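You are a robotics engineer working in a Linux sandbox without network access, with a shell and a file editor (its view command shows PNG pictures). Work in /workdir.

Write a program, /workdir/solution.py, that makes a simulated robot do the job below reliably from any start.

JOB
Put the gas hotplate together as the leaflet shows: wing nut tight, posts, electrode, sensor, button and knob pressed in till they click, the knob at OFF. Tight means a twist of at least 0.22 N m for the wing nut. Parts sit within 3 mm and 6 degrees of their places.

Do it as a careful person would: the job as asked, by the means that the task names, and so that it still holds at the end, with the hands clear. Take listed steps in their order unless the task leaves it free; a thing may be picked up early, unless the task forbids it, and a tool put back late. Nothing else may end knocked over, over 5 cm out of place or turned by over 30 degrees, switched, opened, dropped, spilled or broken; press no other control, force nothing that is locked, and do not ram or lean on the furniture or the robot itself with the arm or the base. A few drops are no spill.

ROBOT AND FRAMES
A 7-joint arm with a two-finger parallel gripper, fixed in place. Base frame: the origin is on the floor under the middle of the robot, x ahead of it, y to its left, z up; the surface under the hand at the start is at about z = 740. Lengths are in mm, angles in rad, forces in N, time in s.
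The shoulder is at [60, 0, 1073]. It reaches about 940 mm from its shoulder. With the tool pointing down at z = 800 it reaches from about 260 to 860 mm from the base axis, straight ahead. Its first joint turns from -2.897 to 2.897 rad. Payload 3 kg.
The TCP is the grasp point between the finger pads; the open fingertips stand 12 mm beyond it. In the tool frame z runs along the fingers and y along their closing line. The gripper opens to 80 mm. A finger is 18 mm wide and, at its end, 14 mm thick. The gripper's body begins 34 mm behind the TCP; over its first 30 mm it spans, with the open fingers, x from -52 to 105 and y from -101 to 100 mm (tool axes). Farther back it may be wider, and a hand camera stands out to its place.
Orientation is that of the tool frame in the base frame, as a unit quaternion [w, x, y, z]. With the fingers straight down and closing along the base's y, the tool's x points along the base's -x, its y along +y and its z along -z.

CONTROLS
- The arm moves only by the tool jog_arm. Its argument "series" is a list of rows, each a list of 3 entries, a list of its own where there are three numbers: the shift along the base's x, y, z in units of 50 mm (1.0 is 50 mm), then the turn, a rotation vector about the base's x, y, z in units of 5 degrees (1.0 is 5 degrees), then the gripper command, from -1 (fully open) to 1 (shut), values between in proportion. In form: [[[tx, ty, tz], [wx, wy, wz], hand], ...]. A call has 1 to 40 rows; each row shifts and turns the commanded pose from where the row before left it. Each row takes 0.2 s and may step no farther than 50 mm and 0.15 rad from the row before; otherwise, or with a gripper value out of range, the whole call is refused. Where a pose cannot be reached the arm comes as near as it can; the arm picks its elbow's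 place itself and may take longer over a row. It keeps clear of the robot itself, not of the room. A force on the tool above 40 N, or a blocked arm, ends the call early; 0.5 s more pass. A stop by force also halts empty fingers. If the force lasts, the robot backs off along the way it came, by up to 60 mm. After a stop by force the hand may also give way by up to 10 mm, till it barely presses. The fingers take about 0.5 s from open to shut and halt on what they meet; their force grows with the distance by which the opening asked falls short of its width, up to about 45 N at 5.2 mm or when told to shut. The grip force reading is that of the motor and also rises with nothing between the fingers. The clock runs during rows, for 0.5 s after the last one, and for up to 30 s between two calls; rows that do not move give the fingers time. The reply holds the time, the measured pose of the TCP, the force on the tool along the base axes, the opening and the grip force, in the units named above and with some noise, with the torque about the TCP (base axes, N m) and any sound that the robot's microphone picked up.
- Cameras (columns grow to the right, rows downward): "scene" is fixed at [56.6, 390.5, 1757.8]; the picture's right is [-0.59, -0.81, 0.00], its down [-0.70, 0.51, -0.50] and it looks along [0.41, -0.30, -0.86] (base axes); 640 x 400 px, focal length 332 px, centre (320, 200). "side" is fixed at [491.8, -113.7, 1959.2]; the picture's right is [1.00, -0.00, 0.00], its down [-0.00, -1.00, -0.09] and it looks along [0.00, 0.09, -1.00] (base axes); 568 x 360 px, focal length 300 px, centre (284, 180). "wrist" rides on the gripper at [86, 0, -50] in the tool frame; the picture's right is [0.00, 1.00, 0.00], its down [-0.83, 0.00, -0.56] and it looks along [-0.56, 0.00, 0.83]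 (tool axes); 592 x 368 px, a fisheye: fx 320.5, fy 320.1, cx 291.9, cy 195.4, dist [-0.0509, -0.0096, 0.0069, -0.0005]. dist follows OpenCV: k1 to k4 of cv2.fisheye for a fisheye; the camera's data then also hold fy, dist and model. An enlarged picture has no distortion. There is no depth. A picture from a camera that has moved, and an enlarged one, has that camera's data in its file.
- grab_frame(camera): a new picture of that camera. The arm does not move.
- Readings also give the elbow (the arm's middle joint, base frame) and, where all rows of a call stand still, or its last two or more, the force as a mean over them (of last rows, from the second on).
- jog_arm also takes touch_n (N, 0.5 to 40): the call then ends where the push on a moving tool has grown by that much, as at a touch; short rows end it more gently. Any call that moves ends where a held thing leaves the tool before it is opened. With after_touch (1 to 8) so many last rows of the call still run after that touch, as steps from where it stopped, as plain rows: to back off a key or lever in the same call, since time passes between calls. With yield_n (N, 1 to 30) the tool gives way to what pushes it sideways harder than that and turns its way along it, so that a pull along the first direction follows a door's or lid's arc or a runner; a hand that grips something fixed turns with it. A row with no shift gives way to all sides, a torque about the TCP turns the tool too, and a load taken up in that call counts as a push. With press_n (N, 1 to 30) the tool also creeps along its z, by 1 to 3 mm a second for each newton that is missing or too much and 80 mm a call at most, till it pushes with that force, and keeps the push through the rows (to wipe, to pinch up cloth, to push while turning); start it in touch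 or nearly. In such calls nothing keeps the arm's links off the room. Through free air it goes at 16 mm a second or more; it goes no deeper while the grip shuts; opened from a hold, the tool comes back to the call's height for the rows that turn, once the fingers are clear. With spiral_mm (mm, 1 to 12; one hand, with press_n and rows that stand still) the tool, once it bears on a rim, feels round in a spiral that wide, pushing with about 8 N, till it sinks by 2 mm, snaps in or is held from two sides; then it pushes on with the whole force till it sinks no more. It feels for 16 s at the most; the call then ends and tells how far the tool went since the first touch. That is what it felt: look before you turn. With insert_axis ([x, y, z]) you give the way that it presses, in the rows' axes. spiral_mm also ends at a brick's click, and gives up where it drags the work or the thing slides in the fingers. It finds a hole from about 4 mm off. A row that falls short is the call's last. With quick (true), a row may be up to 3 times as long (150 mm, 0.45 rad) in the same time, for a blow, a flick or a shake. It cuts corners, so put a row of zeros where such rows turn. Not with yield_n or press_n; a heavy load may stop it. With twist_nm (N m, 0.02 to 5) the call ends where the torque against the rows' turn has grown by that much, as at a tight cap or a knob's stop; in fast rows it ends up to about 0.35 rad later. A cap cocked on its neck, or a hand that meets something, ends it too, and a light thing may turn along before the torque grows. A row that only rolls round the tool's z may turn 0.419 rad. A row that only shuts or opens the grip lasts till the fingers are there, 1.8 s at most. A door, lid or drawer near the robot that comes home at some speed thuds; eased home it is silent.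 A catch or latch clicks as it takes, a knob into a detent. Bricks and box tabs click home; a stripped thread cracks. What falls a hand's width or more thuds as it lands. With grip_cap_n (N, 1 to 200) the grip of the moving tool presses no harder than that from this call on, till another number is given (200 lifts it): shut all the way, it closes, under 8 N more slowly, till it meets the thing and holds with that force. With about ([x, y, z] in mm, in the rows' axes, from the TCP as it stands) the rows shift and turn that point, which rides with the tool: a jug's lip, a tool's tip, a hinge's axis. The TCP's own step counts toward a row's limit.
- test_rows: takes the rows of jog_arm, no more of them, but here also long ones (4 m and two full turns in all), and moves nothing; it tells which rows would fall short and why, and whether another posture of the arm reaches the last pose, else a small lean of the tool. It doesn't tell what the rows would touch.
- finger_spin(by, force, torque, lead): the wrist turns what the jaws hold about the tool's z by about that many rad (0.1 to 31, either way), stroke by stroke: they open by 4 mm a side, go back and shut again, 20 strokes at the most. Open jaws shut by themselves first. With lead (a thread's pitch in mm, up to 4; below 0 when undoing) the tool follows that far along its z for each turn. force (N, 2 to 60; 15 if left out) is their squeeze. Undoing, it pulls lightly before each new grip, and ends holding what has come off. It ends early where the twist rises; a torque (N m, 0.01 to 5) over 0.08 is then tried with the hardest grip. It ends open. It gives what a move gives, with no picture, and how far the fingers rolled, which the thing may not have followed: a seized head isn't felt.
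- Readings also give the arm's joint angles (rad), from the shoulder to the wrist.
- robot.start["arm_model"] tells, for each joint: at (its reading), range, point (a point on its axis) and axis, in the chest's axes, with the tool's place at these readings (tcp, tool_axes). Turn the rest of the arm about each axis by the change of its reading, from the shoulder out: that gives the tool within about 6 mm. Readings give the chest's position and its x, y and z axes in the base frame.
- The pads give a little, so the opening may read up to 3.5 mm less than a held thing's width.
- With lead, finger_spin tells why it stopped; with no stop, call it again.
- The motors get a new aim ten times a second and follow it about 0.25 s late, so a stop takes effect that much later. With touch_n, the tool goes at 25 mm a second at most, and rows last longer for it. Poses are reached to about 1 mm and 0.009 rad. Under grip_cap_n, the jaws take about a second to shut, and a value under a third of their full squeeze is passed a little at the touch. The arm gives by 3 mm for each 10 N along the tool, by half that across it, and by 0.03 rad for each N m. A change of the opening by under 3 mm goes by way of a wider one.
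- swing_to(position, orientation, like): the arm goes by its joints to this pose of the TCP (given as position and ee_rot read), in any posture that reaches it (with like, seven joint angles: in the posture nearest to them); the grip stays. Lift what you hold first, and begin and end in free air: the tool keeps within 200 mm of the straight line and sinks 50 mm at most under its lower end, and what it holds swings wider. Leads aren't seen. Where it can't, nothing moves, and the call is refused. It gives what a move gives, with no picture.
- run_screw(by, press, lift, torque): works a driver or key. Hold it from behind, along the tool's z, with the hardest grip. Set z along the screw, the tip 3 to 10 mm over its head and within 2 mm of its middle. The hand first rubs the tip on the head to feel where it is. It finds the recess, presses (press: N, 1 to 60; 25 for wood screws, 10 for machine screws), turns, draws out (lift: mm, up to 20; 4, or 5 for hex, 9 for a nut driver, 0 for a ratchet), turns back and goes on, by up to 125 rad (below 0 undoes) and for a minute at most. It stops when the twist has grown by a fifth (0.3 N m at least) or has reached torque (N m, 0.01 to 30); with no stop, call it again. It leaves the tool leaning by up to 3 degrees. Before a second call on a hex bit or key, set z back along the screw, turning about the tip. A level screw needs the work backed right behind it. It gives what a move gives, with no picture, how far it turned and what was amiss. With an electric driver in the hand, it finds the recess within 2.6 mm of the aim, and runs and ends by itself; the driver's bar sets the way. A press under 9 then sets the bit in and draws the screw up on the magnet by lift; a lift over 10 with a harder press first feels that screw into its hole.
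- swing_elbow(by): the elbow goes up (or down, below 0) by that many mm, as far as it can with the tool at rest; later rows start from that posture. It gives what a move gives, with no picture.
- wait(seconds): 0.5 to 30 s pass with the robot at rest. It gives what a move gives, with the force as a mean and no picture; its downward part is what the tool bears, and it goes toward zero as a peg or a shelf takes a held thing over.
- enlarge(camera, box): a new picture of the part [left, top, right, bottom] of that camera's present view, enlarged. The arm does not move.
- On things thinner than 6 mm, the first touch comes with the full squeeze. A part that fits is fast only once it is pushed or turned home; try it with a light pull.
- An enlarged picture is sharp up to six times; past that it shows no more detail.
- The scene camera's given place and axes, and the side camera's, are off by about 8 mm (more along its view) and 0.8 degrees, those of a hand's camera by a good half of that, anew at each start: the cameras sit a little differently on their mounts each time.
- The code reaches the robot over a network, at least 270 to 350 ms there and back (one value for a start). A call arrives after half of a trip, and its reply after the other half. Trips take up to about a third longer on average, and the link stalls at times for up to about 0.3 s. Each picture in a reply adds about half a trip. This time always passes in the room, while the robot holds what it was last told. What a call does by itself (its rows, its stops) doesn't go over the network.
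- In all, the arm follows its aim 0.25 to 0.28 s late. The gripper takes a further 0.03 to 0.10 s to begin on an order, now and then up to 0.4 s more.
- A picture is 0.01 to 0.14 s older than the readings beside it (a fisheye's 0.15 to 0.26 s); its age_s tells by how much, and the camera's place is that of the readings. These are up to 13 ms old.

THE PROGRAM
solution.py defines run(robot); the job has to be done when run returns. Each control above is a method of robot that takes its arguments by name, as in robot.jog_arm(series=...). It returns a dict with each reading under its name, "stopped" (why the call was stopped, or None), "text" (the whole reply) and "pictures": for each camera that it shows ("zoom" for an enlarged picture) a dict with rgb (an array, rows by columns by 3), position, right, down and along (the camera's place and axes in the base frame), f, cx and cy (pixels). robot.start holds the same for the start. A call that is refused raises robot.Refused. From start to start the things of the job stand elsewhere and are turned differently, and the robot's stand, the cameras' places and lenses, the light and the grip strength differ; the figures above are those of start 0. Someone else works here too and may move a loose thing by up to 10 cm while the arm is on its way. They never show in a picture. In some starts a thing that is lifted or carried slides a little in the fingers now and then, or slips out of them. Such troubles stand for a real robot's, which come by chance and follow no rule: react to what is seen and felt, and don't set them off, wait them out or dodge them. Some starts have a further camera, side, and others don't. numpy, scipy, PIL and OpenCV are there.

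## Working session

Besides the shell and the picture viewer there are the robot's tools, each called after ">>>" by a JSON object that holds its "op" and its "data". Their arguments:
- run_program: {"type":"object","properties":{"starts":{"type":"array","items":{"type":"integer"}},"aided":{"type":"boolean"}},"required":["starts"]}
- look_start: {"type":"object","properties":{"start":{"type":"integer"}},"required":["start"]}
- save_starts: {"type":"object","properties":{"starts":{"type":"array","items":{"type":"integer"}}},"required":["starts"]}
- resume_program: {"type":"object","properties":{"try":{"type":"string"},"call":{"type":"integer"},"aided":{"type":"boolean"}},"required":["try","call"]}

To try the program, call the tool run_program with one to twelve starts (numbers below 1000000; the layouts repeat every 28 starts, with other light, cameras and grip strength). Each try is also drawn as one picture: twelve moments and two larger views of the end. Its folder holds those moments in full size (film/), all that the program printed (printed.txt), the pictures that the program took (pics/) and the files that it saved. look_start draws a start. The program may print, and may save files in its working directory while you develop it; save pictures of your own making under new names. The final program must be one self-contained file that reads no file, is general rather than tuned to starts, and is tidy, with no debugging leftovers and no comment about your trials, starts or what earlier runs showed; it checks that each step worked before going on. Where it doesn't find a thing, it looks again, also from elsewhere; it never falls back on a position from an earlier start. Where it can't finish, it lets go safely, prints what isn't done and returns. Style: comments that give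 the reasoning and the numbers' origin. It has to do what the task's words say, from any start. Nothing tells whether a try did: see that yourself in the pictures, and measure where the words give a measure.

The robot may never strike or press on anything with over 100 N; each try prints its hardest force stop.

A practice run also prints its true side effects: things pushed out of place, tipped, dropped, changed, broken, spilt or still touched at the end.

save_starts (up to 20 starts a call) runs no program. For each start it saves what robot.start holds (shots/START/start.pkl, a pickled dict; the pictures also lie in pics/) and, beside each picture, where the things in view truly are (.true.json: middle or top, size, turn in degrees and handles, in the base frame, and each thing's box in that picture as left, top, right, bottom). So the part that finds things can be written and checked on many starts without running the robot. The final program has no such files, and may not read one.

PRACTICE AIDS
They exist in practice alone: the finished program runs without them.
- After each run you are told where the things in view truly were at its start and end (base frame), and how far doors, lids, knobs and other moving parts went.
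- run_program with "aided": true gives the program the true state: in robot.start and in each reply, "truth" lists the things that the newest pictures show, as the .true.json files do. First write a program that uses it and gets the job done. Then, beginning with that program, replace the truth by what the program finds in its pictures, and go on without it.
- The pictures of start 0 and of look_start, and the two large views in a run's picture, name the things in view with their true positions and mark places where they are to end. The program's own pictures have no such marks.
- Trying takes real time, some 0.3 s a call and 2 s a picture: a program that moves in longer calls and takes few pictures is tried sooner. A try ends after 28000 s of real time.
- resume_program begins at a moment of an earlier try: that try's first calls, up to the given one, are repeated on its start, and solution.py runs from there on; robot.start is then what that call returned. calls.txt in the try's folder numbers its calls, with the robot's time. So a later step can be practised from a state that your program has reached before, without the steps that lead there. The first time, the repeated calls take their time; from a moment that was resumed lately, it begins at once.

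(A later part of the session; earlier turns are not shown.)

>>> {"op": "run_program", "data": {"starts": [7134,7405,7672,7977,8259,8527,8796,9086,9376,9642]}}

```text
start 7134: the program ran to its end; ended at 1592 s after 682 calls; force stops 0; side effects: none; picture: runs/056_start7134/film.png
truly, at the start (base frame, mm): gas hotplate drum middle [344.0, -401.0, 784.0], turned -135.0 degrees; burner hub middle [494.0, -251.0, 754.0], turned -95.0 degrees; burner arm middle [207.0, -231.0, 747.0], turned 32.0 degrees; burner arm middle [148.0, -530.0, 762.0], turned -135.0 degrees; burner arm middle [-12.0, -664.0, 747.0], turned -87.0 degrees; burner arm middle [88.0, -364.0, 747.0], turned -171.0 degrees; burner arm middle [19.0, -473.0, 747.0], turned 93.0 degrees; burner arm middle [340.0, -666.0, 751.0], turned 51.0 degrees; burner cover middle [567.0, 85.0, 745.0], turned 122.0 degrees; crepe plate middle [637.0, -157.0, 752.0], turned -133.0 degrees; wing nut middle [403.0, -96.0, 749.0], turned -135.0 degrees; plate post middle [139.0, -662.0, 788.0], turned -136.0 degrees; plate post middle [170.0, -694.0, 788.0], turned -136.0 degrees; plate post middle [202.0, -726.0, 788.0], turned -136.0 degrees; spark electrode middle [108.0, -630.0, 776.0], turned -136.0 degrees; flame sensor middle [76.0, -597.0, 776.0], turned -136.0 degrees
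truly, at the end (base frame, mm): gas hotplate drum middle [345.0, -400.0, 784.0], turned -133.0 degrees; burner hub middle [373.0, -426.0, 776.0], turned -133.0 degrees; burner arm middle [354.0, -365.0, 791.0], turned 106.0 degrees; burner arm middle [391.0, -487.0, 791.0], turned -73.0 degrees; burner arm middle [434.0, -440.0, 791.0], turned -14.0 degrees; burner arm middle [330.0, -472.0, 791.0], turned -133.0 degrees; burner arm middle [312.0, -411.0, 791.0], turned 167.0 degrees; burner arm middle [417.0, -380.0, 791.0], turned 46.0 degrees; burner cover middle [372.0, -427.0, 808.0], turned 64.0 degrees; crepe plate middle [373.0, -427.0, 844.0], turned -133.0 degrees; plate post middle [459.0, -507.0, 802.0], turned -1.0 degrees; plate post middle [260.0, -460.0, 802.0], turned -121.0 degrees; plate post middle [400.0, -311.0, 802.0], turned 105.0 degrees; gas knob middle [264.0, -290.0, 811.0], turned -133.0 degrees; red spark button middle [223.0, -333.0, 809.0], turned 125.0 degrees; burner arm rest middle [194.0, -576.0, 750.0], turned 135.0 degrees
survey: done
hub: the hub was hemmed in, and has been drawn clear
hub: done
burner arm 1: done
burner arm 2: done
burner arm 3: done
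burner arm 4: done
burner arm 5: done
burner arm 6: done
cover: done
wing nut: done
electrode: done
sensor: done
post: the post has been moved
post: done
post: done
post: done
button: done
knob: done
clicks: done
plate: done
clicks under the plate: done

start 7405: the program ran to its end; ended at 1395 s after 589 calls; force stops 0; side effects: none; picture: runs/056_start7405/film.png
truly, at the start (base frame, mm): gas hotplate drum middle [561.0, -97.0, 784.0], turned -88.0 degrees; burner hub middle [405.0, 155.0, 754.0], turned -17.0 degrees; burner arm middle [508.0, -350.0, 762.0], turned -59.0 degrees; burner arm middle [397.0, -389.0, 747.0], turned -122.0 degrees; burner arm middle [769.0, -291.0, 747.0], turned -44.0 degrees; burner arm middle [425.0, -266.0, 751.0], turned 5.0 degrees; burner arm middle [772.0, -434.0, 747.0], turned -96.0 degrees; burner arm middle [664.0, -509.0, 747.0], turned -29.0 degrees; burner cover middle [395.0, 485.0, 745.0], turned 135.0 degrees; crepe plate middle [614.0, 310.0, 752.0], turned -92.0 degrees; wing nut middle [427.0, 246.0, 749.0], turned -75.0 degrees; plate post middle [562.0, -442.0, 788.0], turned -92.0 degrees; plate post middle [607.0, -444.0, 788.0], turned -92.0 degrees; plate post middle [652.0, -446.0, 788.0], turned -92.0 degrees; spark electrode middle [517.0, -441.0, 776.0], turned -92.0 degrees; flame sensor middle [472.0, -439.0, 776.0], turned -92.0 degrees
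truly, at the end (base frame, mm): gas hotplate drum middle [561.0, -97.0, 784.0], turned -88.0 degrees; burner arm middle [656.0, -125.0, 791.0], turned -28.0 degrees; burner arm middle [654.0, -63.0, 791.0], turned 32.0 degrees; burner arm middle [602.0, -158.0, 791.0], turned -88.0 degrees; burner arm middle [545.0, -66.0, 791.0], turned 151.0 degrees; burner arm middle [598.0, -33.0, 791.0], turned 91.0 degrees; burner arm middle [546.0, -129.0, 791.0], turned -149.0 degrees; burner cover middle [600.0, -95.0, 808.0], turned 74.0 degrees; crepe plate middle [601.0, -96.0, 844.0], turned -89.0 degrees; wing nut middle [600.0, -96.0, 823.0], turned 161.0 degrees; plate post middle [718.0, -92.0, 802.0], turned 58.0 degrees; plate post middle [544.0, -199.0, 802.0], turned -78.0 degrees; plate post middle [538.0, 5.0, 802.0], turned 148.0 degrees; spark electrode middle [528.0, -98.0, 796.0], turned -33.0 degrees; flame sensor middle [637.0, -157.0, 796.0], turned -63.0 degrees; gas knob middle [426.0, -75.0, 811.0], turned -86.0 degrees
survey: done
hub: done
burner arm 1: the burner arm has been moved
burner arm 1: done
burner arm 2: done
burner arm 3: done
burner arm 4: done
burner arm 5: done
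burner arm 6: done
cover: done
wing nut: done
electrode: the electrode has been moved
electrode: done
sensor: done
post: done
post: done
post: done
button: done
knob: done
clicks: done
plate: done
clicks under the plate: done

start 7672: the program ran to its end; ended at 1768 s after 755 calls; force stops 0; side effects: none; picture: runs/056_start7672/film.png
truly, at the start (base frame, mm): gas hotplate drum middle [583.0, -110.0, 784.0], turned -91.0 degrees; burner hub middle [386.0, 81.0, 754.0], turned -75.0 degrees; burner arm middle [395.0, -299.0, 747.0], turned 166.0 degrees; burner arm middle [626.0, -528.0, 747.0], turned 130.0 degrees; burner arm middle [798.0, -392.0, 747.0], turned -167.0 degrees; burner arm middle [352.0, -146.0, 747.0], turned 62.0 degrees; burner arm middle [587.0, -309.0, 762.0], turned -119.0 degrees; burner arm middle [736.0, -325.0, 751.0], turned 5.0 degrees; burner cover middle [393.0, 428.0, 745.0], turned -42.0 degrees; crepe plate middle [624.0, 279.0, 752.0], turned -93.0 degrees; wing nut middle [394.0, 238.0, 749.0], turned -71.0 degrees; plate post middle [565.0, -444.0, 788.0], turned -94.0 degrees; plate post middle [609.0, -448.0, 788.0], turned -94.0 degrees; plate post middle [654.0, -451.0, 788.0], turned -94.0 degrees; spark electrode middle [520.0, -441.0, 776.0], turned -94.0 degrees; flame sensor middle [475.0, -438.0, 776.0], turned -94.0 degrees
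truly, at the end (base frame, mm): gas hotplate drum middle [584.0, -109.0, 784.0], turned -89.0 degrees; burner hub middle [622.0, -108.0, 776.0], turned -89.0 degrees; burner arm middle [677.0, -76.0, 791.0], turned 31.0 degrees; burner arm middle [569.0, -140.0, 791.0], turned -149.0 degrees; burner arm middle [567.0, -77.0, 791.0], turned 151.0 degrees; burner arm middle [677.0, -138.0, 791.0], turned -30.0 degrees; burner arm middle [623.0, -171.0, 791.0], turned -89.0 degrees; burner arm middle [622.0, -45.0, 791.0], turned 91.0 degrees; burner cover middle [623.0, -108.0, 808.0], turned -100.0 degrees; crepe plate middle [623.0, -107.0, 844.0], turned -89.0 degrees; wing nut middle [622.0, -108.0, 823.0], turned -126.0 degrees; plate post middle [740.0, -106.0, 802.0], turned -95.0 degrees; plate post middle [565.0, -211.0, 802.0], turned -40.0 degrees; plate post middle [562.0, -7.0, 802.0], turned 152.0 degrees; spark electrode middle [550.0, -109.0, 796.0], turned -154.0 degrees; gas knob middle [449.0, -86.0, 811.0], turned -89.0 degrees
survey: done
hub: the part slipped out of the fingers
hub: done
burner arm 1: done
burner arm 2: the part slipped out of the fingers
burner arm 2: done
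burner arm 3: done
burner arm 4: done
burner arm 5: done
burner arm 6: the part slipped out of the fingers
burner arm 6: done
cover: the fingers met something at the cover
cover: done
wing nut: done
electrode: the electrode has been moved
electrode: done
sensor: done
post: done
post: the part slipped out of the fingers
post: done
post: done
button: done
knob: done
clicks: done
plate: done
clicks under the plate: done

start 7977: the program ran to its end; ended at 1281 s after 509 calls; force stops 0; side effects: none; picture: runs/056_start7977/film.png
truly, at the start (base frame, mm): gas hotplate drum middle [471.0, 344.0, 784.0], turned -45.0 degrees; burner hub middle [172.0, 377.0, 754.0], turned 0.0 degrees; burner arm middle [543.0, 38.0, 747.0], turned 22.0 degrees; burner arm middle [751.0, 15.0, 747.0], turned 10.0 degrees; burner arm middle [874.0, 153.0, 747.0], turned 47.0 degrees; burner arm middle [663.0, 210.0, 762.0], turned -45.0 degrees; burner arm middle [564.0, 156.0, 760.0], turned -17.0 degrees; burner arm middle [784.0, 316.0, 747.0], turned 92.0 degrees; burner cover middle [-7.0, 575.0, 745.0], turned -135.0 degrees; crepe plate middle [240.0, 643.0, 752.0], turned -51.0 degrees; wing nut middle [110.0, 429.0, 749.0], turned 14.0 degrees; plate post middle [711.0, 104.0, 788.0], turned -43.0 degrees; plate post middle [742.0, 137.0, 788.0], turned -43.0 degrees; plate post middle [773.0, 170.0, 788.0], turned -43.0 degrees; spark electrode middle [681.0, 72.0, 776.0], turned -43.0 degrees; flame sensor middle [650.0, 39.0, 776.0], turned -43.0 degrees
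truly, at the end (base frame, mm): gas hotplate drum middle [471.0, 344.0, 784.0], turned -45.0 degrees; burner hub middle [498.0, 371.0, 776.0], turned -45.0 degrees; burner arm middle [559.0, 388.0, 791.0], turned 15.0 degrees; burner arm middle [437.0, 355.0, 791.0], turned -165.0 degrees; burner arm middle [482.0, 310.0, 791.0], turned -105.0 degrees; burner arm middle [543.0, 327.0, 791.0], turned -45.0 degrees; burner arm middle [453.0, 416.0, 791.0], turned 135.0 degrees; burner cover middle [498.0, 372.0, 808.0], turned 165.0 degrees; crepe plate middle [499.0, 372.0, 844.0], turned -45.0 degrees; plate post middle [582.0, 455.0, 802.0], turned 106.0 degrees; plate post middle [529.0, 257.0, 802.0], turned -43.0 degrees; plate post middle [385.0, 402.0, 802.0], turned -179.0 degrees; gas knob middle [359.0, 267.0, 811.0], turned -45.0 degrees; red spark button middle [401.0, 224.0, 808.0], turned -29.0 degrees; burner arm rest middle [647.0, 194.0, 750.0], turned -135.0 degrees; hotplate leaflet middle [479.0, 808.0, 873.0], turned -43.0 degrees
survey: done
hub: done
burner arm 1: done
burner arm 2: done
burner arm 3: the burner arm has been moved
burner arm 3: done
burner arm 4: done
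burner arm 5: done
burner arm 6: done
cover: done
wing nut: done
electrode: done
sensor: done
post: done
post: done
post: done
button: done
knob: done
clicks: done
plate: done
clicks under the plate: done

start 8259: the program ran to its end; ended at 1511 s after 605 calls; force stops 0; side effects: none; picture: runs/056_start8259/film.png
truly, at the start (base frame, mm): gas hotplate drum middle [626.0, 10.0, 784.0], turned -90.0 degrees; burner hub middle [584.0, 215.0, 754.0], turned -108.0 degrees; burner arm middle [742.0, -256.0, 762.0], turned 45.0 degrees; burner arm middle [511.0, -241.0, 759.0], turned -41.0 degrees; burner arm middle [529.0, -420.0, 747.0], turned 74.0 degrees; burner arm middle [622.0, -135.0, 751.0], turned 173.0 degrees; burner arm middle [850.0, -196.0, 747.0], turned -40.0 degrees; burner arm middle [681.0, -404.0, 747.0], turned 132.0 degrees; burner cover middle [482.0, 443.0, 745.0], turned -90.0 degrees; crepe plate middle [651.0, 404.0, 752.0], turned -90.0 degrees; wing nut middle [473.0, 354.0, 749.0], turned 107.0 degrees; plate post middle [660.0, -335.0, 788.0], turned -90.0 degrees; plate post middle [705.0, -335.0, 788.0], turned -90.0 degrees; plate post middle [750.0, -335.0, 788.0], turned -90.0 degrees; spark electrode middle [615.0, -335.0, 776.0], turned -90.0 degrees; flame sensor middle [570.0, -335.0, 776.0], turned -90.0 degrees
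truly, at the end (base frame, mm): gas hotplate drum middle [626.0, 11.0, 784.0], turned -83.0 degrees; burner hub middle [664.0, 16.0, 776.0], turned -144.0 degrees; burner arm middle [657.0, 78.0, 791.0], turned 97.0 degrees; burner arm middle [671.0, -46.0, 791.0], turned -83.0 degrees; burner arm middle [715.0, 53.0, 791.0], turned 36.0 degrees; burner arm middle [614.0, -22.0, 791.0], turned -143.0 degrees; burner arm middle [722.0, -9.0, 791.0], turned -23.0 degrees; burner arm middle [607.0, 41.0, 791.0], turned 157.0 degrees; burner cover middle [664.0, 16.0, 808.0], turned -129.0 degrees; crepe plate middle [665.0, 17.0, 844.0], turned -84.0 degrees; plate post middle [781.0, 29.0, 802.0], turned -120.0 degrees; plate post middle [617.0, -93.0, 802.0], turned -61.0 degrees; plate post middle [594.0, 110.0, 802.0], turned 135.0 degrees; gas knob middle [490.0, 21.0, 811.0], turned -84.0 degrees; red spark button middle [496.0, -39.0, 808.0], turned -105.0 degrees; hotplate leaflet middle [915.0, 242.0, 873.0], turned -89.0 degrees
survey: done
hub: done
burner arm 1: done
burner arm 2: done
burner arm 3: done
burner arm 4: done
burner arm 5: done
burner arm 6: done
cover: done
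wing nut: done
electrode: done
sensor: done
post: done
post: done
post: done
button: done
knob: done
clicks: done
plate: done
clicks under the plate: done

start 8527: the program ran to its end; ended at 1964 s after 1010 calls; force stops 0; side effects: none; picture: runs/056_start8527/film.png
truly, at the start (base frame, mm): gas hotplate drum middle [591.0, -55.0, 784.0], turned -89.0 degrees; burner hub middle [404.0, 171.0, 754.0], turned -105.0 degrees; burner arm middle [556.0, -450.0, 747.0], turned -24.0 degrees; burner arm middle [533.0, -266.0, 762.0], turned -90.0 degrees; burner arm middle [806.0, -250.0, 747.0], turned -9.0 degrees; burner arm middle [424.0, -418.0, 747.0], turned -169.0 degrees; burner arm middle [630.0, -280.0, 755.0], turned -163.0 degrees; burner arm middle [671.0, -229.0, 755.0], turned 7.0 degrees; burner cover middle [483.0, 492.0, 745.0], turned -78.0 degrees; crepe plate middle [606.0, 369.0, 752.0], turned -100.0 degrees; wing nut middle [381.0, 263.0, 749.0], turned -106.0 degrees; plate post middle [636.0, -386.0, 788.0], turned -95.0 degrees; plate post middle [681.0, -390.0, 788.0], turned -95.0 degrees; plate post middle [726.0, -394.0, 788.0], turned -95.0 degrees; spark electrode middle [592.0, -382.0, 776.0], turned -95.0 degrees; flame sensor middle [547.0, -378.0, 776.0], turned -95.0 degrees
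truly, at the end (base frame, mm): gas hotplate drum middle [591.0, -55.0, 784.0], turned -89.0 degrees; burner hub middle [630.0, -55.0, 776.0], turned -150.0 degrees; burner arm middle [159.0, 81.0, 53.0], turned 105.0 degrees; burner arm middle [684.0, -86.0, 792.0], turned -30.0 degrees; burner arm middle [575.0, -87.0, 792.0], turned -149.0 degrees; burner arm middle [630.0, -119.0, 792.0], turned -89.0 degrees; burner arm middle [575.0, -24.0, 792.0], turned 151.0 degrees; burner arm middle [685.0, -23.0, 792.0], turned 30.0 degrees; burner cover middle [483.0, 492.0, 745.0], turned -78.0 degrees; crepe plate middle [606.0, 369.0, 752.0], turned -100.0 degrees; wing nut middle [381.0, 263.0, 749.0], turned -106.0 degrees; plate post middle [636.0, -386.0, 788.0], turned -95.0 degrees; plate post middle [681.0, -390.0, 788.0], turned -95.0 degrees; plate post middle [726.0, -394.0, 788.0], turned -95.0 degrees; spark electrode middle [592.0, -382.0, 776.0], turned -95.0 degrees; flame sensor middle [547.0, -378.0, 776.0], turned -95.0 degrees
survey: done
hub: done
burner arm 1: the part slipped out of the fingers
burner arm 1: done
burner arm 2: done
burner arm 3: the part slipped out of the fingers
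burner arm 3: the part slipped out of the fingers
burner arm 3: done
burner arm 4: the fingers missed the burner arm
burner arm 4: done
burner arm 5: done
burner arm 6: the burner arm is nowhere to be seen
Not done: burner arm 6, cover, wing nut, electrode, sensor, post, post, post, button, knob, clicks, plate, clicks under the plate

start 8796: the program ran to its end; ended at 1654 s after 730 calls; force stops 0; side effects: none; picture: runs/056_start8796/film.png
truly, at the start (base frame, mm): gas hotplate drum middle [577.0, -90.0, 784.0], turned -90.0 degrees; burner hub middle [412.0, 164.0, 754.0], turned -174.0 degrees; burner arm middle [423.0, -424.0, 747.0], turned 32.0 degrees; burner arm middle [533.0, -307.0, 762.0], turned -89.0 degrees; burner arm middle [562.0, -532.0, 747.0], turned -88.0 degrees; burner arm middle [420.0, -295.0, 747.0], turned -140.0 degrees; burner arm middle [795.0, -296.0, 747.0], turned -65.0 degrees; burner arm middle [725.0, -529.0, 747.0], turned -83.0 degrees; burner cover middle [411.0, 435.0, 745.0], turned -72.0 degrees; crepe plate middle [621.0, 355.0, 752.0], turned -94.0 degrees; wing nut middle [346.0, 199.0, 749.0], turned -104.0 degrees; plate post middle [624.0, -437.0, 788.0], turned -91.0 degrees; plate post middle [669.0, -437.0, 788.0], turned -91.0 degrees; plate post middle [714.0, -438.0, 788.0], turned -91.0 degrees; spark electrode middle [579.0, -436.0, 776.0], turned -91.0 degrees; flame sensor middle [534.0, -436.0, 776.0], turned -91.0 degrees
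truly, at the end (base frame, mm): gas hotplate drum middle [577.0, -90.0, 784.0], turned -90.0 degrees; burner hub middle [615.0, -90.0, 776.0], turned 150.0 degrees; burner arm middle [561.0, -121.0, 791.0], turned -150.0 degrees; burner arm middle [615.0, -153.0, 791.0], turned -90.0 degrees; burner arm middle [560.0, -58.0, 791.0], turned 150.0 degrees; burner arm middle [669.0, -121.0, 791.0], turned -30.0 degrees; burner arm middle [670.0, -58.0, 791.0], turned 30.0 degrees; burner arm middle [616.0, -27.0, 791.0], turned 90.0 degrees; burner cover middle [615.0, -90.0, 808.0], turned -137.0 degrees; crepe plate middle [615.0, -90.0, 844.0], turned -90.0 degrees; wing nut middle [615.0, -90.0, 823.0], turned 141.0 degrees; plate post middle [733.0, -90.0, 802.0], turned -93.0 degrees; plate post middle [556.0, -192.0, 802.0], turned -75.0 degrees; plate post middle [556.0, 12.0, 802.0], turned 106.0 degrees; gas knob middle [442.0, -65.0, 811.0], turned -90.0 degrees; red spark button middle [442.0, -125.0, 809.0], turned 36.0 degrees
survey: done
hub: done
burner arm 1: the part slipped out of the fingers
burner arm 1: done
burner arm 2: done
burner arm 3: done
burner arm 4: done
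burner arm 5: done
burner arm 6: done
cover: done
wing nut: done
electrode: the electrode has been moved
electrode: done
sensor: done
post: the part slipped out of the fingers
post: done
post: done
post: done
button: done
knob: done
clicks: done
plate: done
clicks under the plate: done

start 9086: the program ran to its end; ended at 1461 s after 604 calls; force stops 0; side effects: none; picture: runs/056_start9086/film.png
truly, at the start (base frame, mm): gas hotplate drum middle [471.0, 344.0, 784.0], turned -45.0 degrees; burner hub middle [181.0, 385.0, 754.0], turned 172.0 degrees; burner arm middle [364.0, 150.0, 747.0], turned 135.0 degrees; burner arm middle [668.0, 188.0, 755.0], turned 43.0 degrees; burner arm middle [766.0, 363.0, 747.0], turned -57.0 degrees; burner arm middle [640.0, 486.0, 747.0], turned 112.0 degrees; burner arm middle [580.0, -13.0, 747.0], turned 179.0 degrees; burner arm middle [720.0, 316.0, 757.0], turned 87.0 degrees; burner cover middle [105.0, 533.0, 745.0], turned -74.0 degrees; crepe plate middle [229.0, 654.0, 752.0], turned -52.0 degrees; wing nut middle [80.0, 430.0, 749.0], turned -81.0 degrees; plate post middle [773.0, 107.0, 788.0], turned -61.0 degrees; plate post middle [812.0, 129.0, 788.0], turned -61.0 degrees; plate post middle [852.0, 150.0, 788.0], turned -61.0 degrees; spark electrode middle [733.0, 86.0, 776.0], turned -61.0 degrees; flame sensor middle [694.0, 64.0, 776.0], turned -61.0 degrees
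truly, at the end (base frame, mm): gas hotplate drum middle [471.0, 344.0, 784.0], turned -45.0 degrees; burner hub middle [498.0, 371.0, 776.0], turned 135.0 degrees; burner arm middle [559.0, 387.0, 791.0], turned 15.0 degrees; burner arm middle [453.0, 415.0, 791.0], turned 135.0 degrees; burner arm middle [514.0, 432.0, 791.0], turned 75.0 degrees; burner arm middle [437.0, 354.0, 791.0], turned -165.0 degrees; burner arm middle [542.0, 326.0, 791.0], turned -45.0 degrees; burner arm middle [482.0, 309.0, 791.0], turned -105.0 degrees; burner cover middle [499.0, 371.0, 808.0], turned -119.0 degrees; crepe plate middle [497.0, 370.0, 844.0], turned -45.0 degrees; plate post middle [582.0, 454.0, 802.0], turned -61.0 degrees; plate post middle [529.0, 257.0, 802.0], turned -77.0 degrees; plate post middle [384.0, 401.0, 802.0], turned 104.0 degrees; spark electrode middle [447.0, 320.0, 796.0], turned 58.0 degrees; flame sensor middle [568.0, 352.0, 796.0], turned -2.0 degrees; gas knob middle [358.0, 266.0, 811.0], turned -46.0 degrees
survey: done
hub: done
burner arm 1: done
burner arm 2: done
burner arm 3: done
burner arm 4: done
burner arm 5: done
burner arm 6: done
cover: done
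wing nut: done
electrode: done
sensor: done
post: done
post: done
post: done
button: done
knob: done
clicks: done
plate: done
clicks under the plate: done

start 9376: the program ran to its end; ended at 1515 s after 622 calls; force stops 0; side effects: none; picture: runs/056_start9376/film.png
truly, at the start (base frame, mm): gas hotplate drum middle [379.0, -436.0, 784.0], turned -135.0 degrees; burner hub middle [405.0, -172.0, 754.0], turned 25.0 degrees; burner arm middle [94.0, -514.0, 751.0], turned 134.0 degrees; burner arm middle [118.0, -463.0, 747.0], turned 150.0 degrees; burner arm middle [222.0, -606.0, 762.0], turned -136.0 degrees; burner arm middle [347.0, -768.0, 747.0], turned -177.0 degrees; burner arm middle [9.0, -588.0, 747.0], turned 48.0 degrees; burner arm middle [224.0, -563.0, 760.0], turned 41.0 degrees; burner cover middle [633.0, 76.0, 745.0], turned -68.0 degrees; crepe plate middle [685.0, -207.0, 752.0], turned -137.0 degrees; wing nut middle [509.0, -115.0, 749.0], turned -88.0 degrees; plate post middle [148.0, -713.0, 788.0], turned -131.0 degrees; plate post middle [182.0, -743.0, 788.0], turned -131.0 degrees; plate post middle [216.0, -772.0, 788.0], turned -131.0 degrees; spark electrode middle [114.0, -684.0, 776.0], turned -131.0 degrees; flame sensor middle [80.0, -654.0, 776.0], turned -131.0 degrees
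truly, at the end (base frame, mm): gas hotplate drum middle [380.0, -436.0, 784.0], turned -135.0 degrees; burner hub middle [407.0, -463.0, 776.0], turned -15.0 degrees; burner arm middle [346.0, -447.0, 791.0], turned 165.0 degrees; burner arm middle [362.0, -508.0, 791.0], turned -135.0 degrees; burner arm middle [423.0, -525.0, 791.0], turned -75.0 degrees; burner arm middle [390.0, -403.0, 791.0], turned 105.0 degrees; burner arm middle [468.0, -480.0, 791.0], turned -15.0 degrees; burner arm middle [452.0, -419.0, 791.0], turned 45.0 degrees; burner cover middle [407.0, -464.0, 808.0], turned -128.0 degrees; crepe plate middle [408.0, -465.0, 844.0], turned -135.0 degrees; wing nut middle [407.0, -463.0, 823.0], turned -90.0 degrees; plate post middle [490.0, -546.0, 802.0], turned 4.0 degrees; plate post middle [293.0, -494.0, 802.0], turned -116.0 degrees; plate post middle [437.0, -349.0, 802.0], turned 64.0 degrees; spark electrode middle [356.0, -412.0, 796.0], turned -42.0 degrees; flame sensor middle [388.0, -533.0, 796.0], turned -100.0 degrees
survey: done
hub: done
burner arm 1: done
burner arm 2: done
burner arm 3: done
burner arm 4: done
burner arm 5: done
burner arm 6: done
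cover: done
wing nut: done
electrode: done
sensor: done
post: done
post: done
post: done
button: done
knob: done
clicks: done
plate: the plate does not settle on the posts
plate: done
clicks under the plate: done

start 9642: the program ran to its end; ended at 1563 s after 671 calls; force stops 0; side effects: none; picture: runs/056_start9642/film.png
truly, at the start (base frame, mm): gas hotplate drum middle [415.0, -401.0, 784.0], turned -135.0 degrees; burner hub middle [439.0, -124.0, 754.0], turned -90.0 degrees; burner arm middle [140.0, -466.0, 747.0], turned 27.0 degrees; burner arm middle [274.0, -450.0, 751.0], turned -43.0 degrees; burner arm middle [180.0, -736.0, 747.0], turned -53.0 degrees; burner arm middle [201.0, -540.0, 762.0], turned -107.0 degrees; burner arm middle [347.0, -732.0, 751.0], turned -4.0 degrees; burner arm middle [396.0, -647.0, 754.0], turned -44.0 degrees; burner cover middle [656.0, 21.0, 745.0], turned -142.0 degrees; crepe plate middle [732.0, -145.0, 752.0], turned -138.0 degrees; wing nut middle [555.0, -35.0, 749.0], turned 78.0 degrees; plate post middle [194.0, -668.0, 788.0], turned -135.0 degrees; plate post middle [226.0, -700.0, 788.0], turned -135.0 degrees; plate post middle [258.0, -732.0, 788.0], turned -135.0 degrees; spark electrode middle [163.0, -636.0, 776.0], turned -135.0 degrees; flame sensor middle [131.0, -605.0, 776.0], turned -135.0 degrees
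truly, at the end (base frame, mm): gas hotplate drum middle [415.0, -401.0, 784.0], turned -135.0 degrees; burner hub middle [442.0, -428.0, 776.0], turned -135.0 degrees; burner arm middle [487.0, -384.0, 791.0], turned 45.0 degrees; burner arm middle [426.0, -367.0, 791.0], turned 105.0 degrees; burner arm middle [382.0, -412.0, 791.0], turned 165.0 degrees; burner arm middle [459.0, -489.0, 791.0], turned -75.0 degrees; burner arm middle [398.0, -473.0, 791.0], turned -135.0 degrees; burner arm middle [503.0, -445.0, 791.0], turned -15.0 degrees; burner cover middle [442.0, -428.0, 808.0], turned 173.0 degrees; crepe plate middle [442.0, -429.0, 844.0], turned -135.0 degrees; wing nut middle [442.0, -428.0, 823.0], turned -53.0 degrees; plate post middle [525.0, -511.0, 802.0], turned -135.0 degrees; plate post middle [328.0, -458.0, 802.0], turned -120.0 degrees; plate post middle [473.0, -314.0, 802.0], turned 89.0 degrees; spark electrode middle [391.0, -377.0, 796.0], turned 150.0 degrees; gas knob middle [337.0, -288.0, 811.0], turned -135.0 degrees
survey: done
hub: the part slipped out of the fingers
hub: done
burner arm 1: done
burner arm 2: done
burner arm 3: the part slipped out of the fingers
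burner arm 3: done
burner arm 4: done
burner arm 5: done
burner arm 6: done
cover: done
wing nut: done
electrode: done
sensor: done
post: done
post: done
post: done
button: done
knob: done
clicks: done
plate: done
clicks under the plate: done
```

```bash
cd /workdir; cmp solution.py dev/final_d.py && echo "solution = final_d"; cmp solution.py runs/056_start7134/solution.py && echo "same as run"; cat dev/ends.py; python3 dev/ends.py runs/056_start{7134,7405,7672,7977}; cp /tmp/a.png /tmp/e1.png; python3 dev/ends.py runs/056_start{8259,8796,9086,9376,9642}; cp /tmp/a.png /tmp/e2.png
```

```text
solution = final_d
same as run
exec(open('/workdir/dev/replay.py').read())
top,bot=[],[]
for d in sys.argv[1:]:
    R=Run(d); ks=sorted(R.files)[-14:]; V=[R.view(k) for k in ks]
    def at(v,p,dist): 
        return abs(length(v.pose[:3,3]-carry(R.drum,p))-dist)<14 and length(np.cross(v.pose[:3,2],carry(R.drum,p)-v.pose[:3,3]))<14
    a=[v for v in V if at(v,(-25,0,100),250)][-1]; b=[v for v in V if at(v,(-30,0,140),300)][-1]
    for L,v in ((top,a),(bot,b)):
        im=cv2.resize(v.rgb,(440,440),interpolation=cv2.INTER_AREA); cv2.putText(im,d.split('start')[1],(5,22),0,.8,(255,255,0),2); L.append(im)
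mont(top+bot,len(top))
```

View /tmp/e1.png

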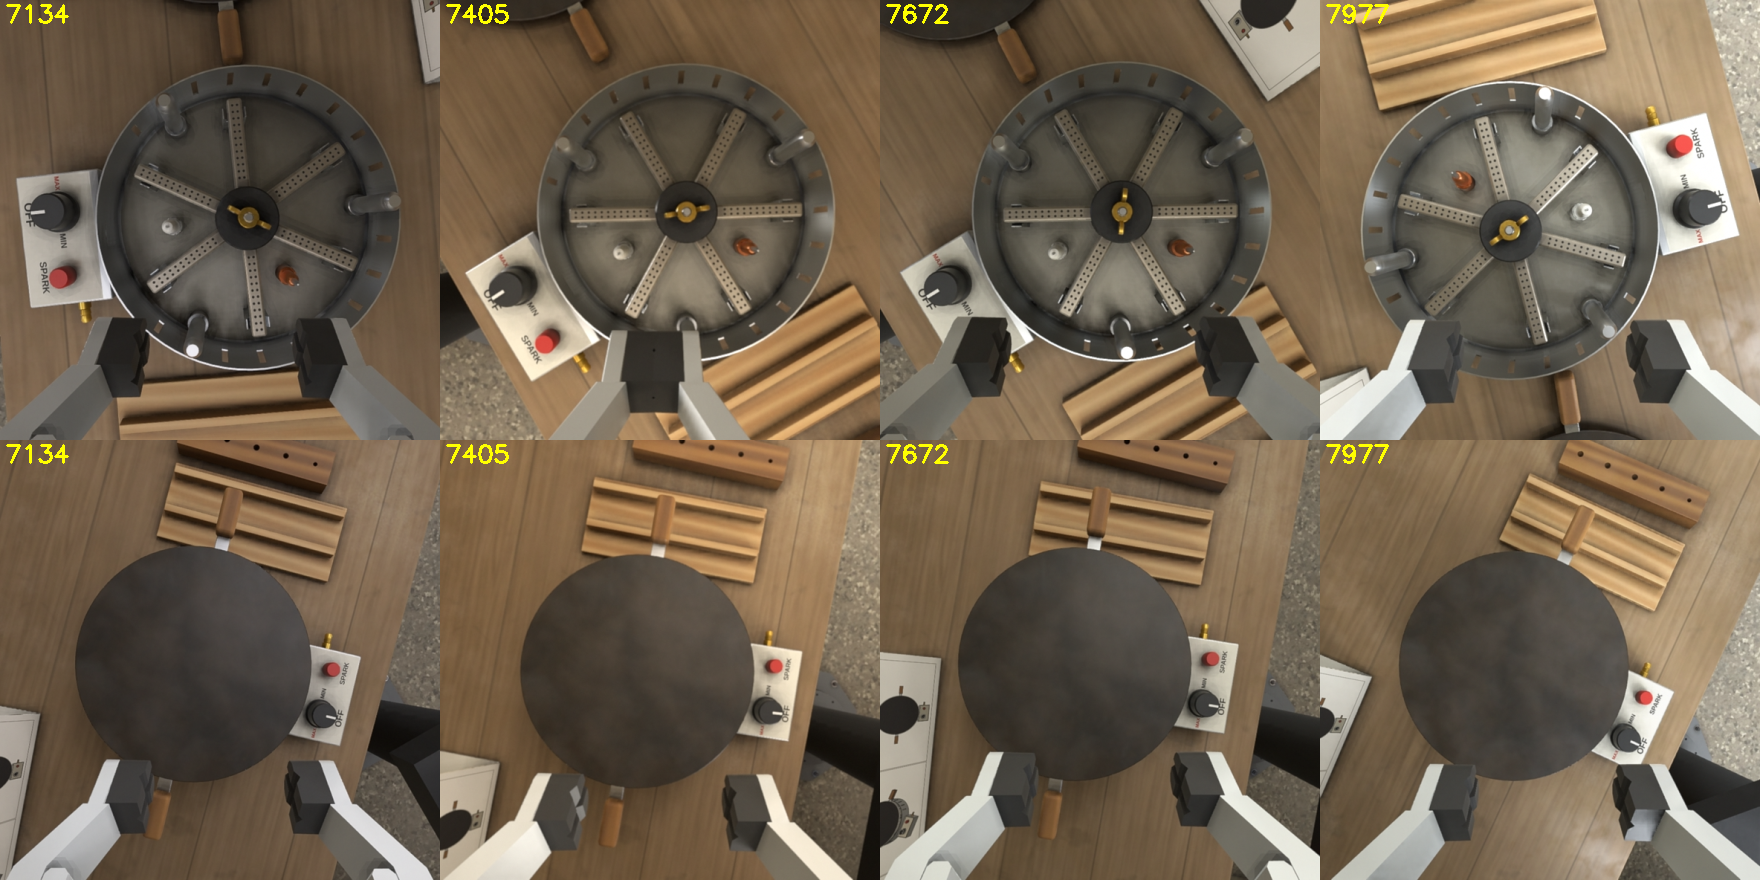

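View /tmp/e2.png

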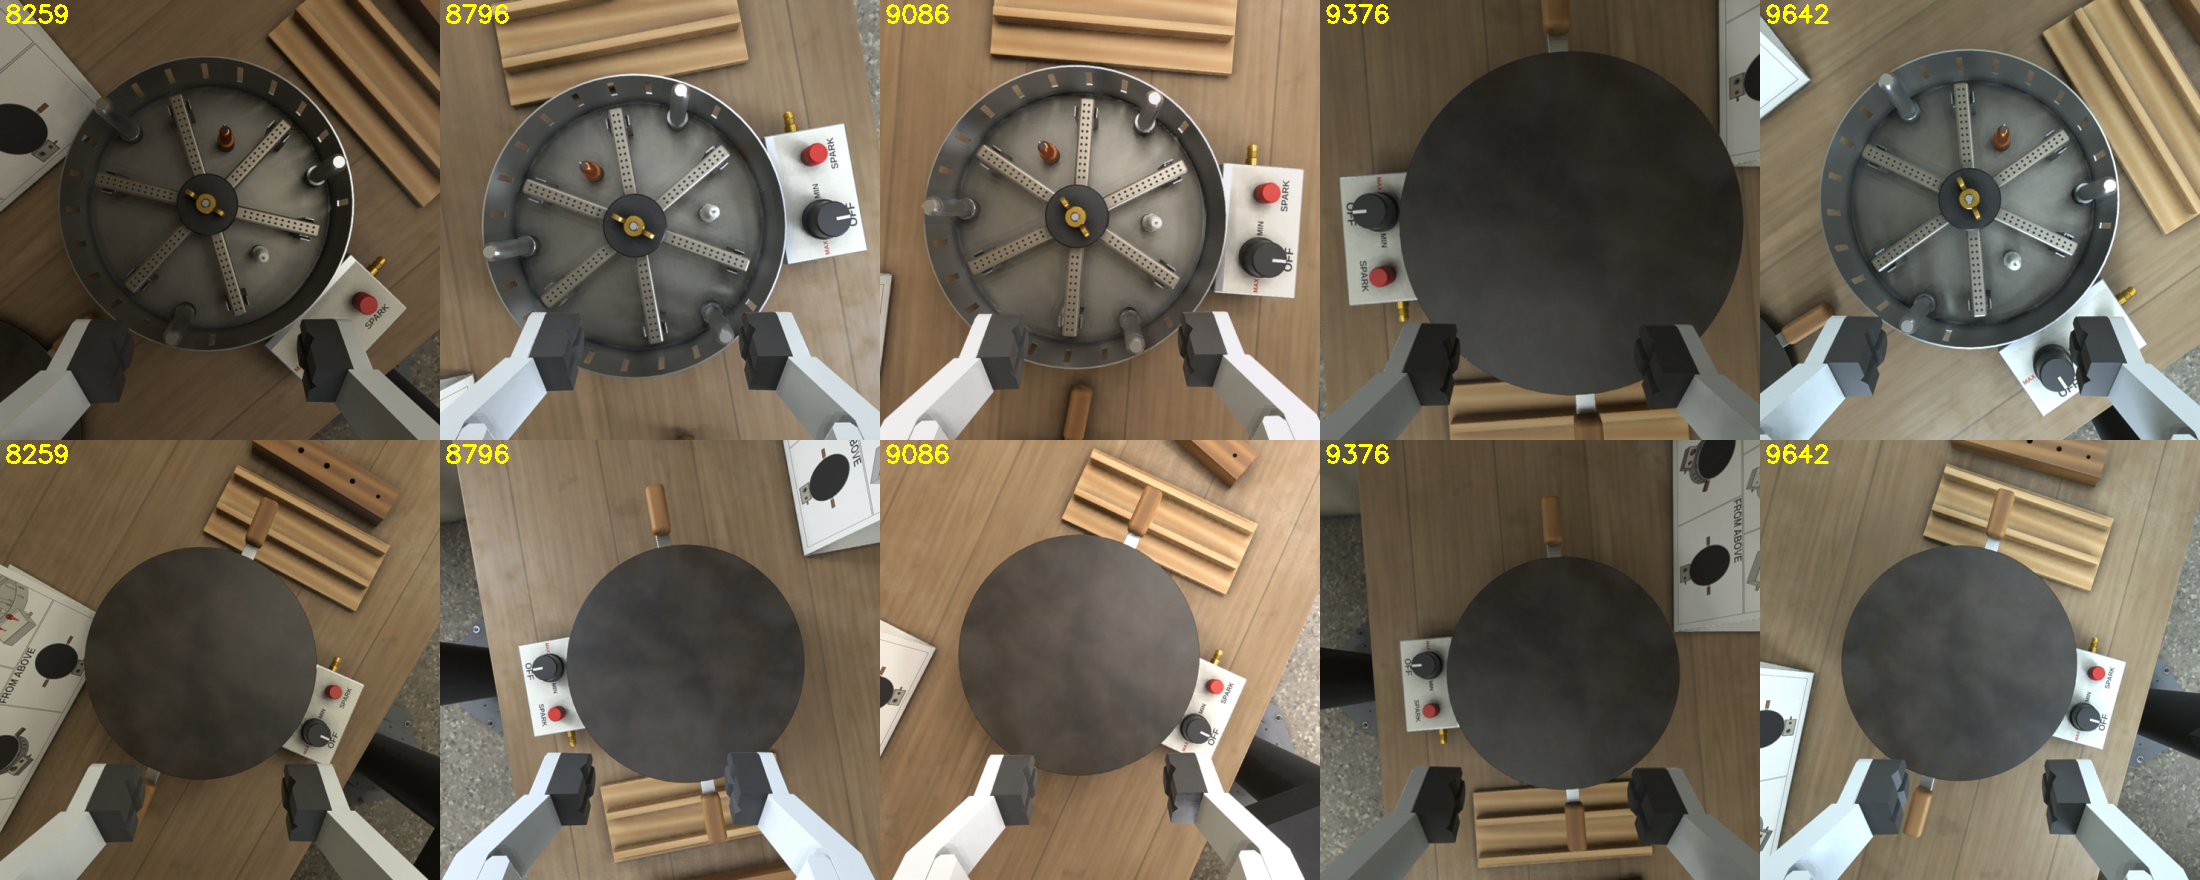

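View /workdir/runs/056_start8527/film.png

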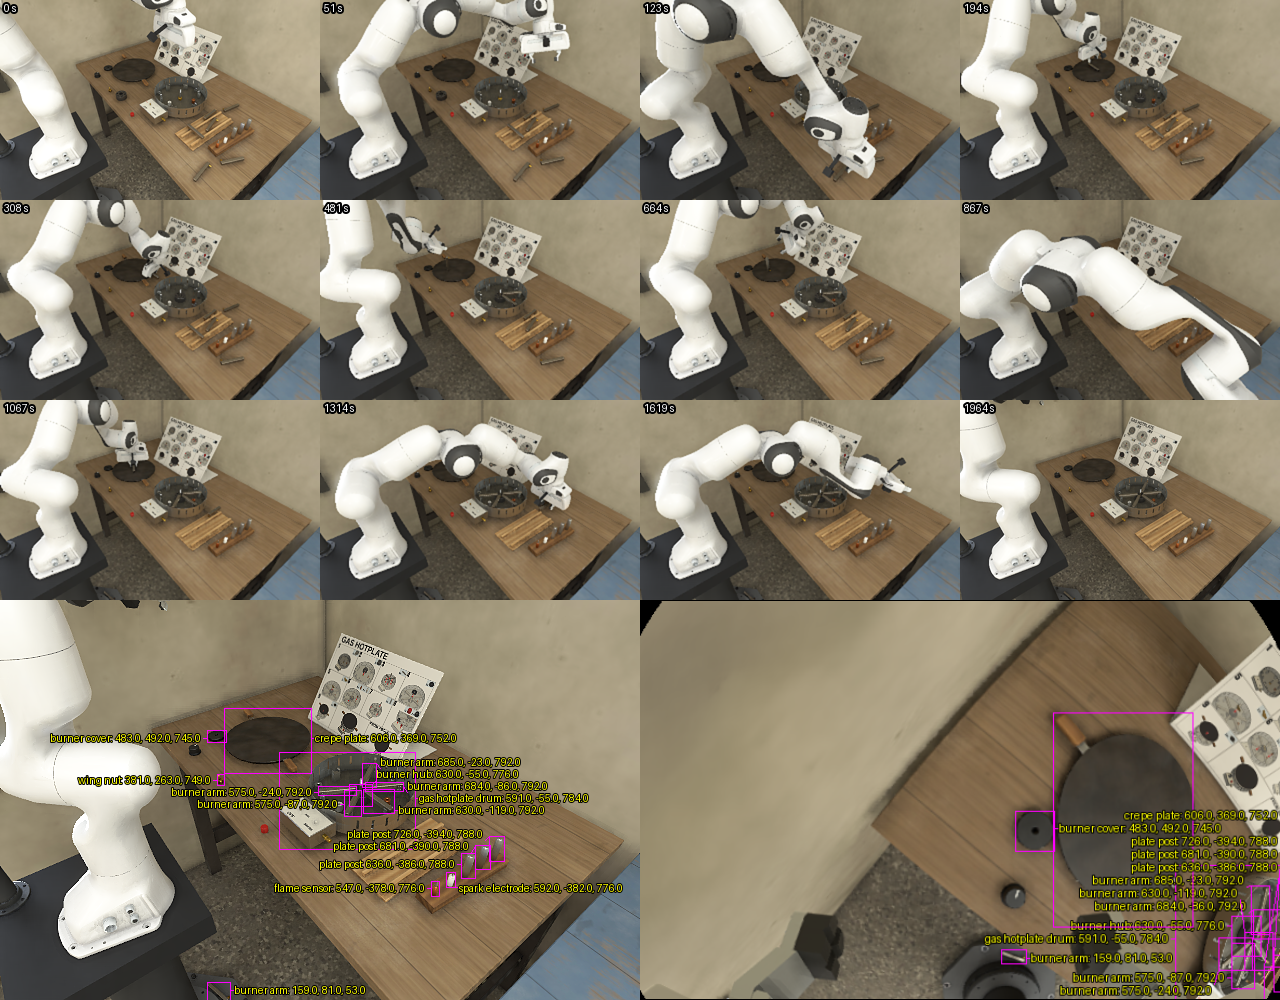

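```bash
cd /workdir; cmp solution.py runs/056_start9642/solution.py && echo "identical to the tested file"; python3 -m py_compile solution.py && echo compiles; grep -n "^import\|^from" solution.py; grep -nE "\bopen\(|pickle|truth|_wrap|TODO|debug" solution.py; grep -niE "(#|\"\"\").*\b(trial|trials|start [0-9]+|earlier run|runs showed)\b" solution.py; grep -n "print(" solution.py; grep -c "slipped out" runs/056_start*/printed.txt
```

```text
identical to the tested file
compiles
9:import re
10:from collections import namedtuple
11:from contextlib import suppress
12:from copy import copy
13:from functools import partial
14:from itertools import product
16:import cv2
17:import numpy as np
18:from scipy import ndimage
19:from scipy.spatial.transform import Rotation
2423:            print(f"{name}: done")
2426:            print(f"{name}: {trouble}")
2440:        print("Not done:", ", ".join(name for name, _ in steps))
runs/056_start7134/printed.txt:0
runs/056_start7405/printed.txt:0
runs/056_start7672/printed.txt:4
runs/056_start7977/printed.txt:0
runs/056_start8259/printed.txt:0
runs/056_start8527/printed.txt:3
runs/056_start8796/printed.txt:2
runs/056_start9086/printed.txt:0
runs/056_start9376/printed.txt:0
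runs/056_start9642/printed.txt:2
```

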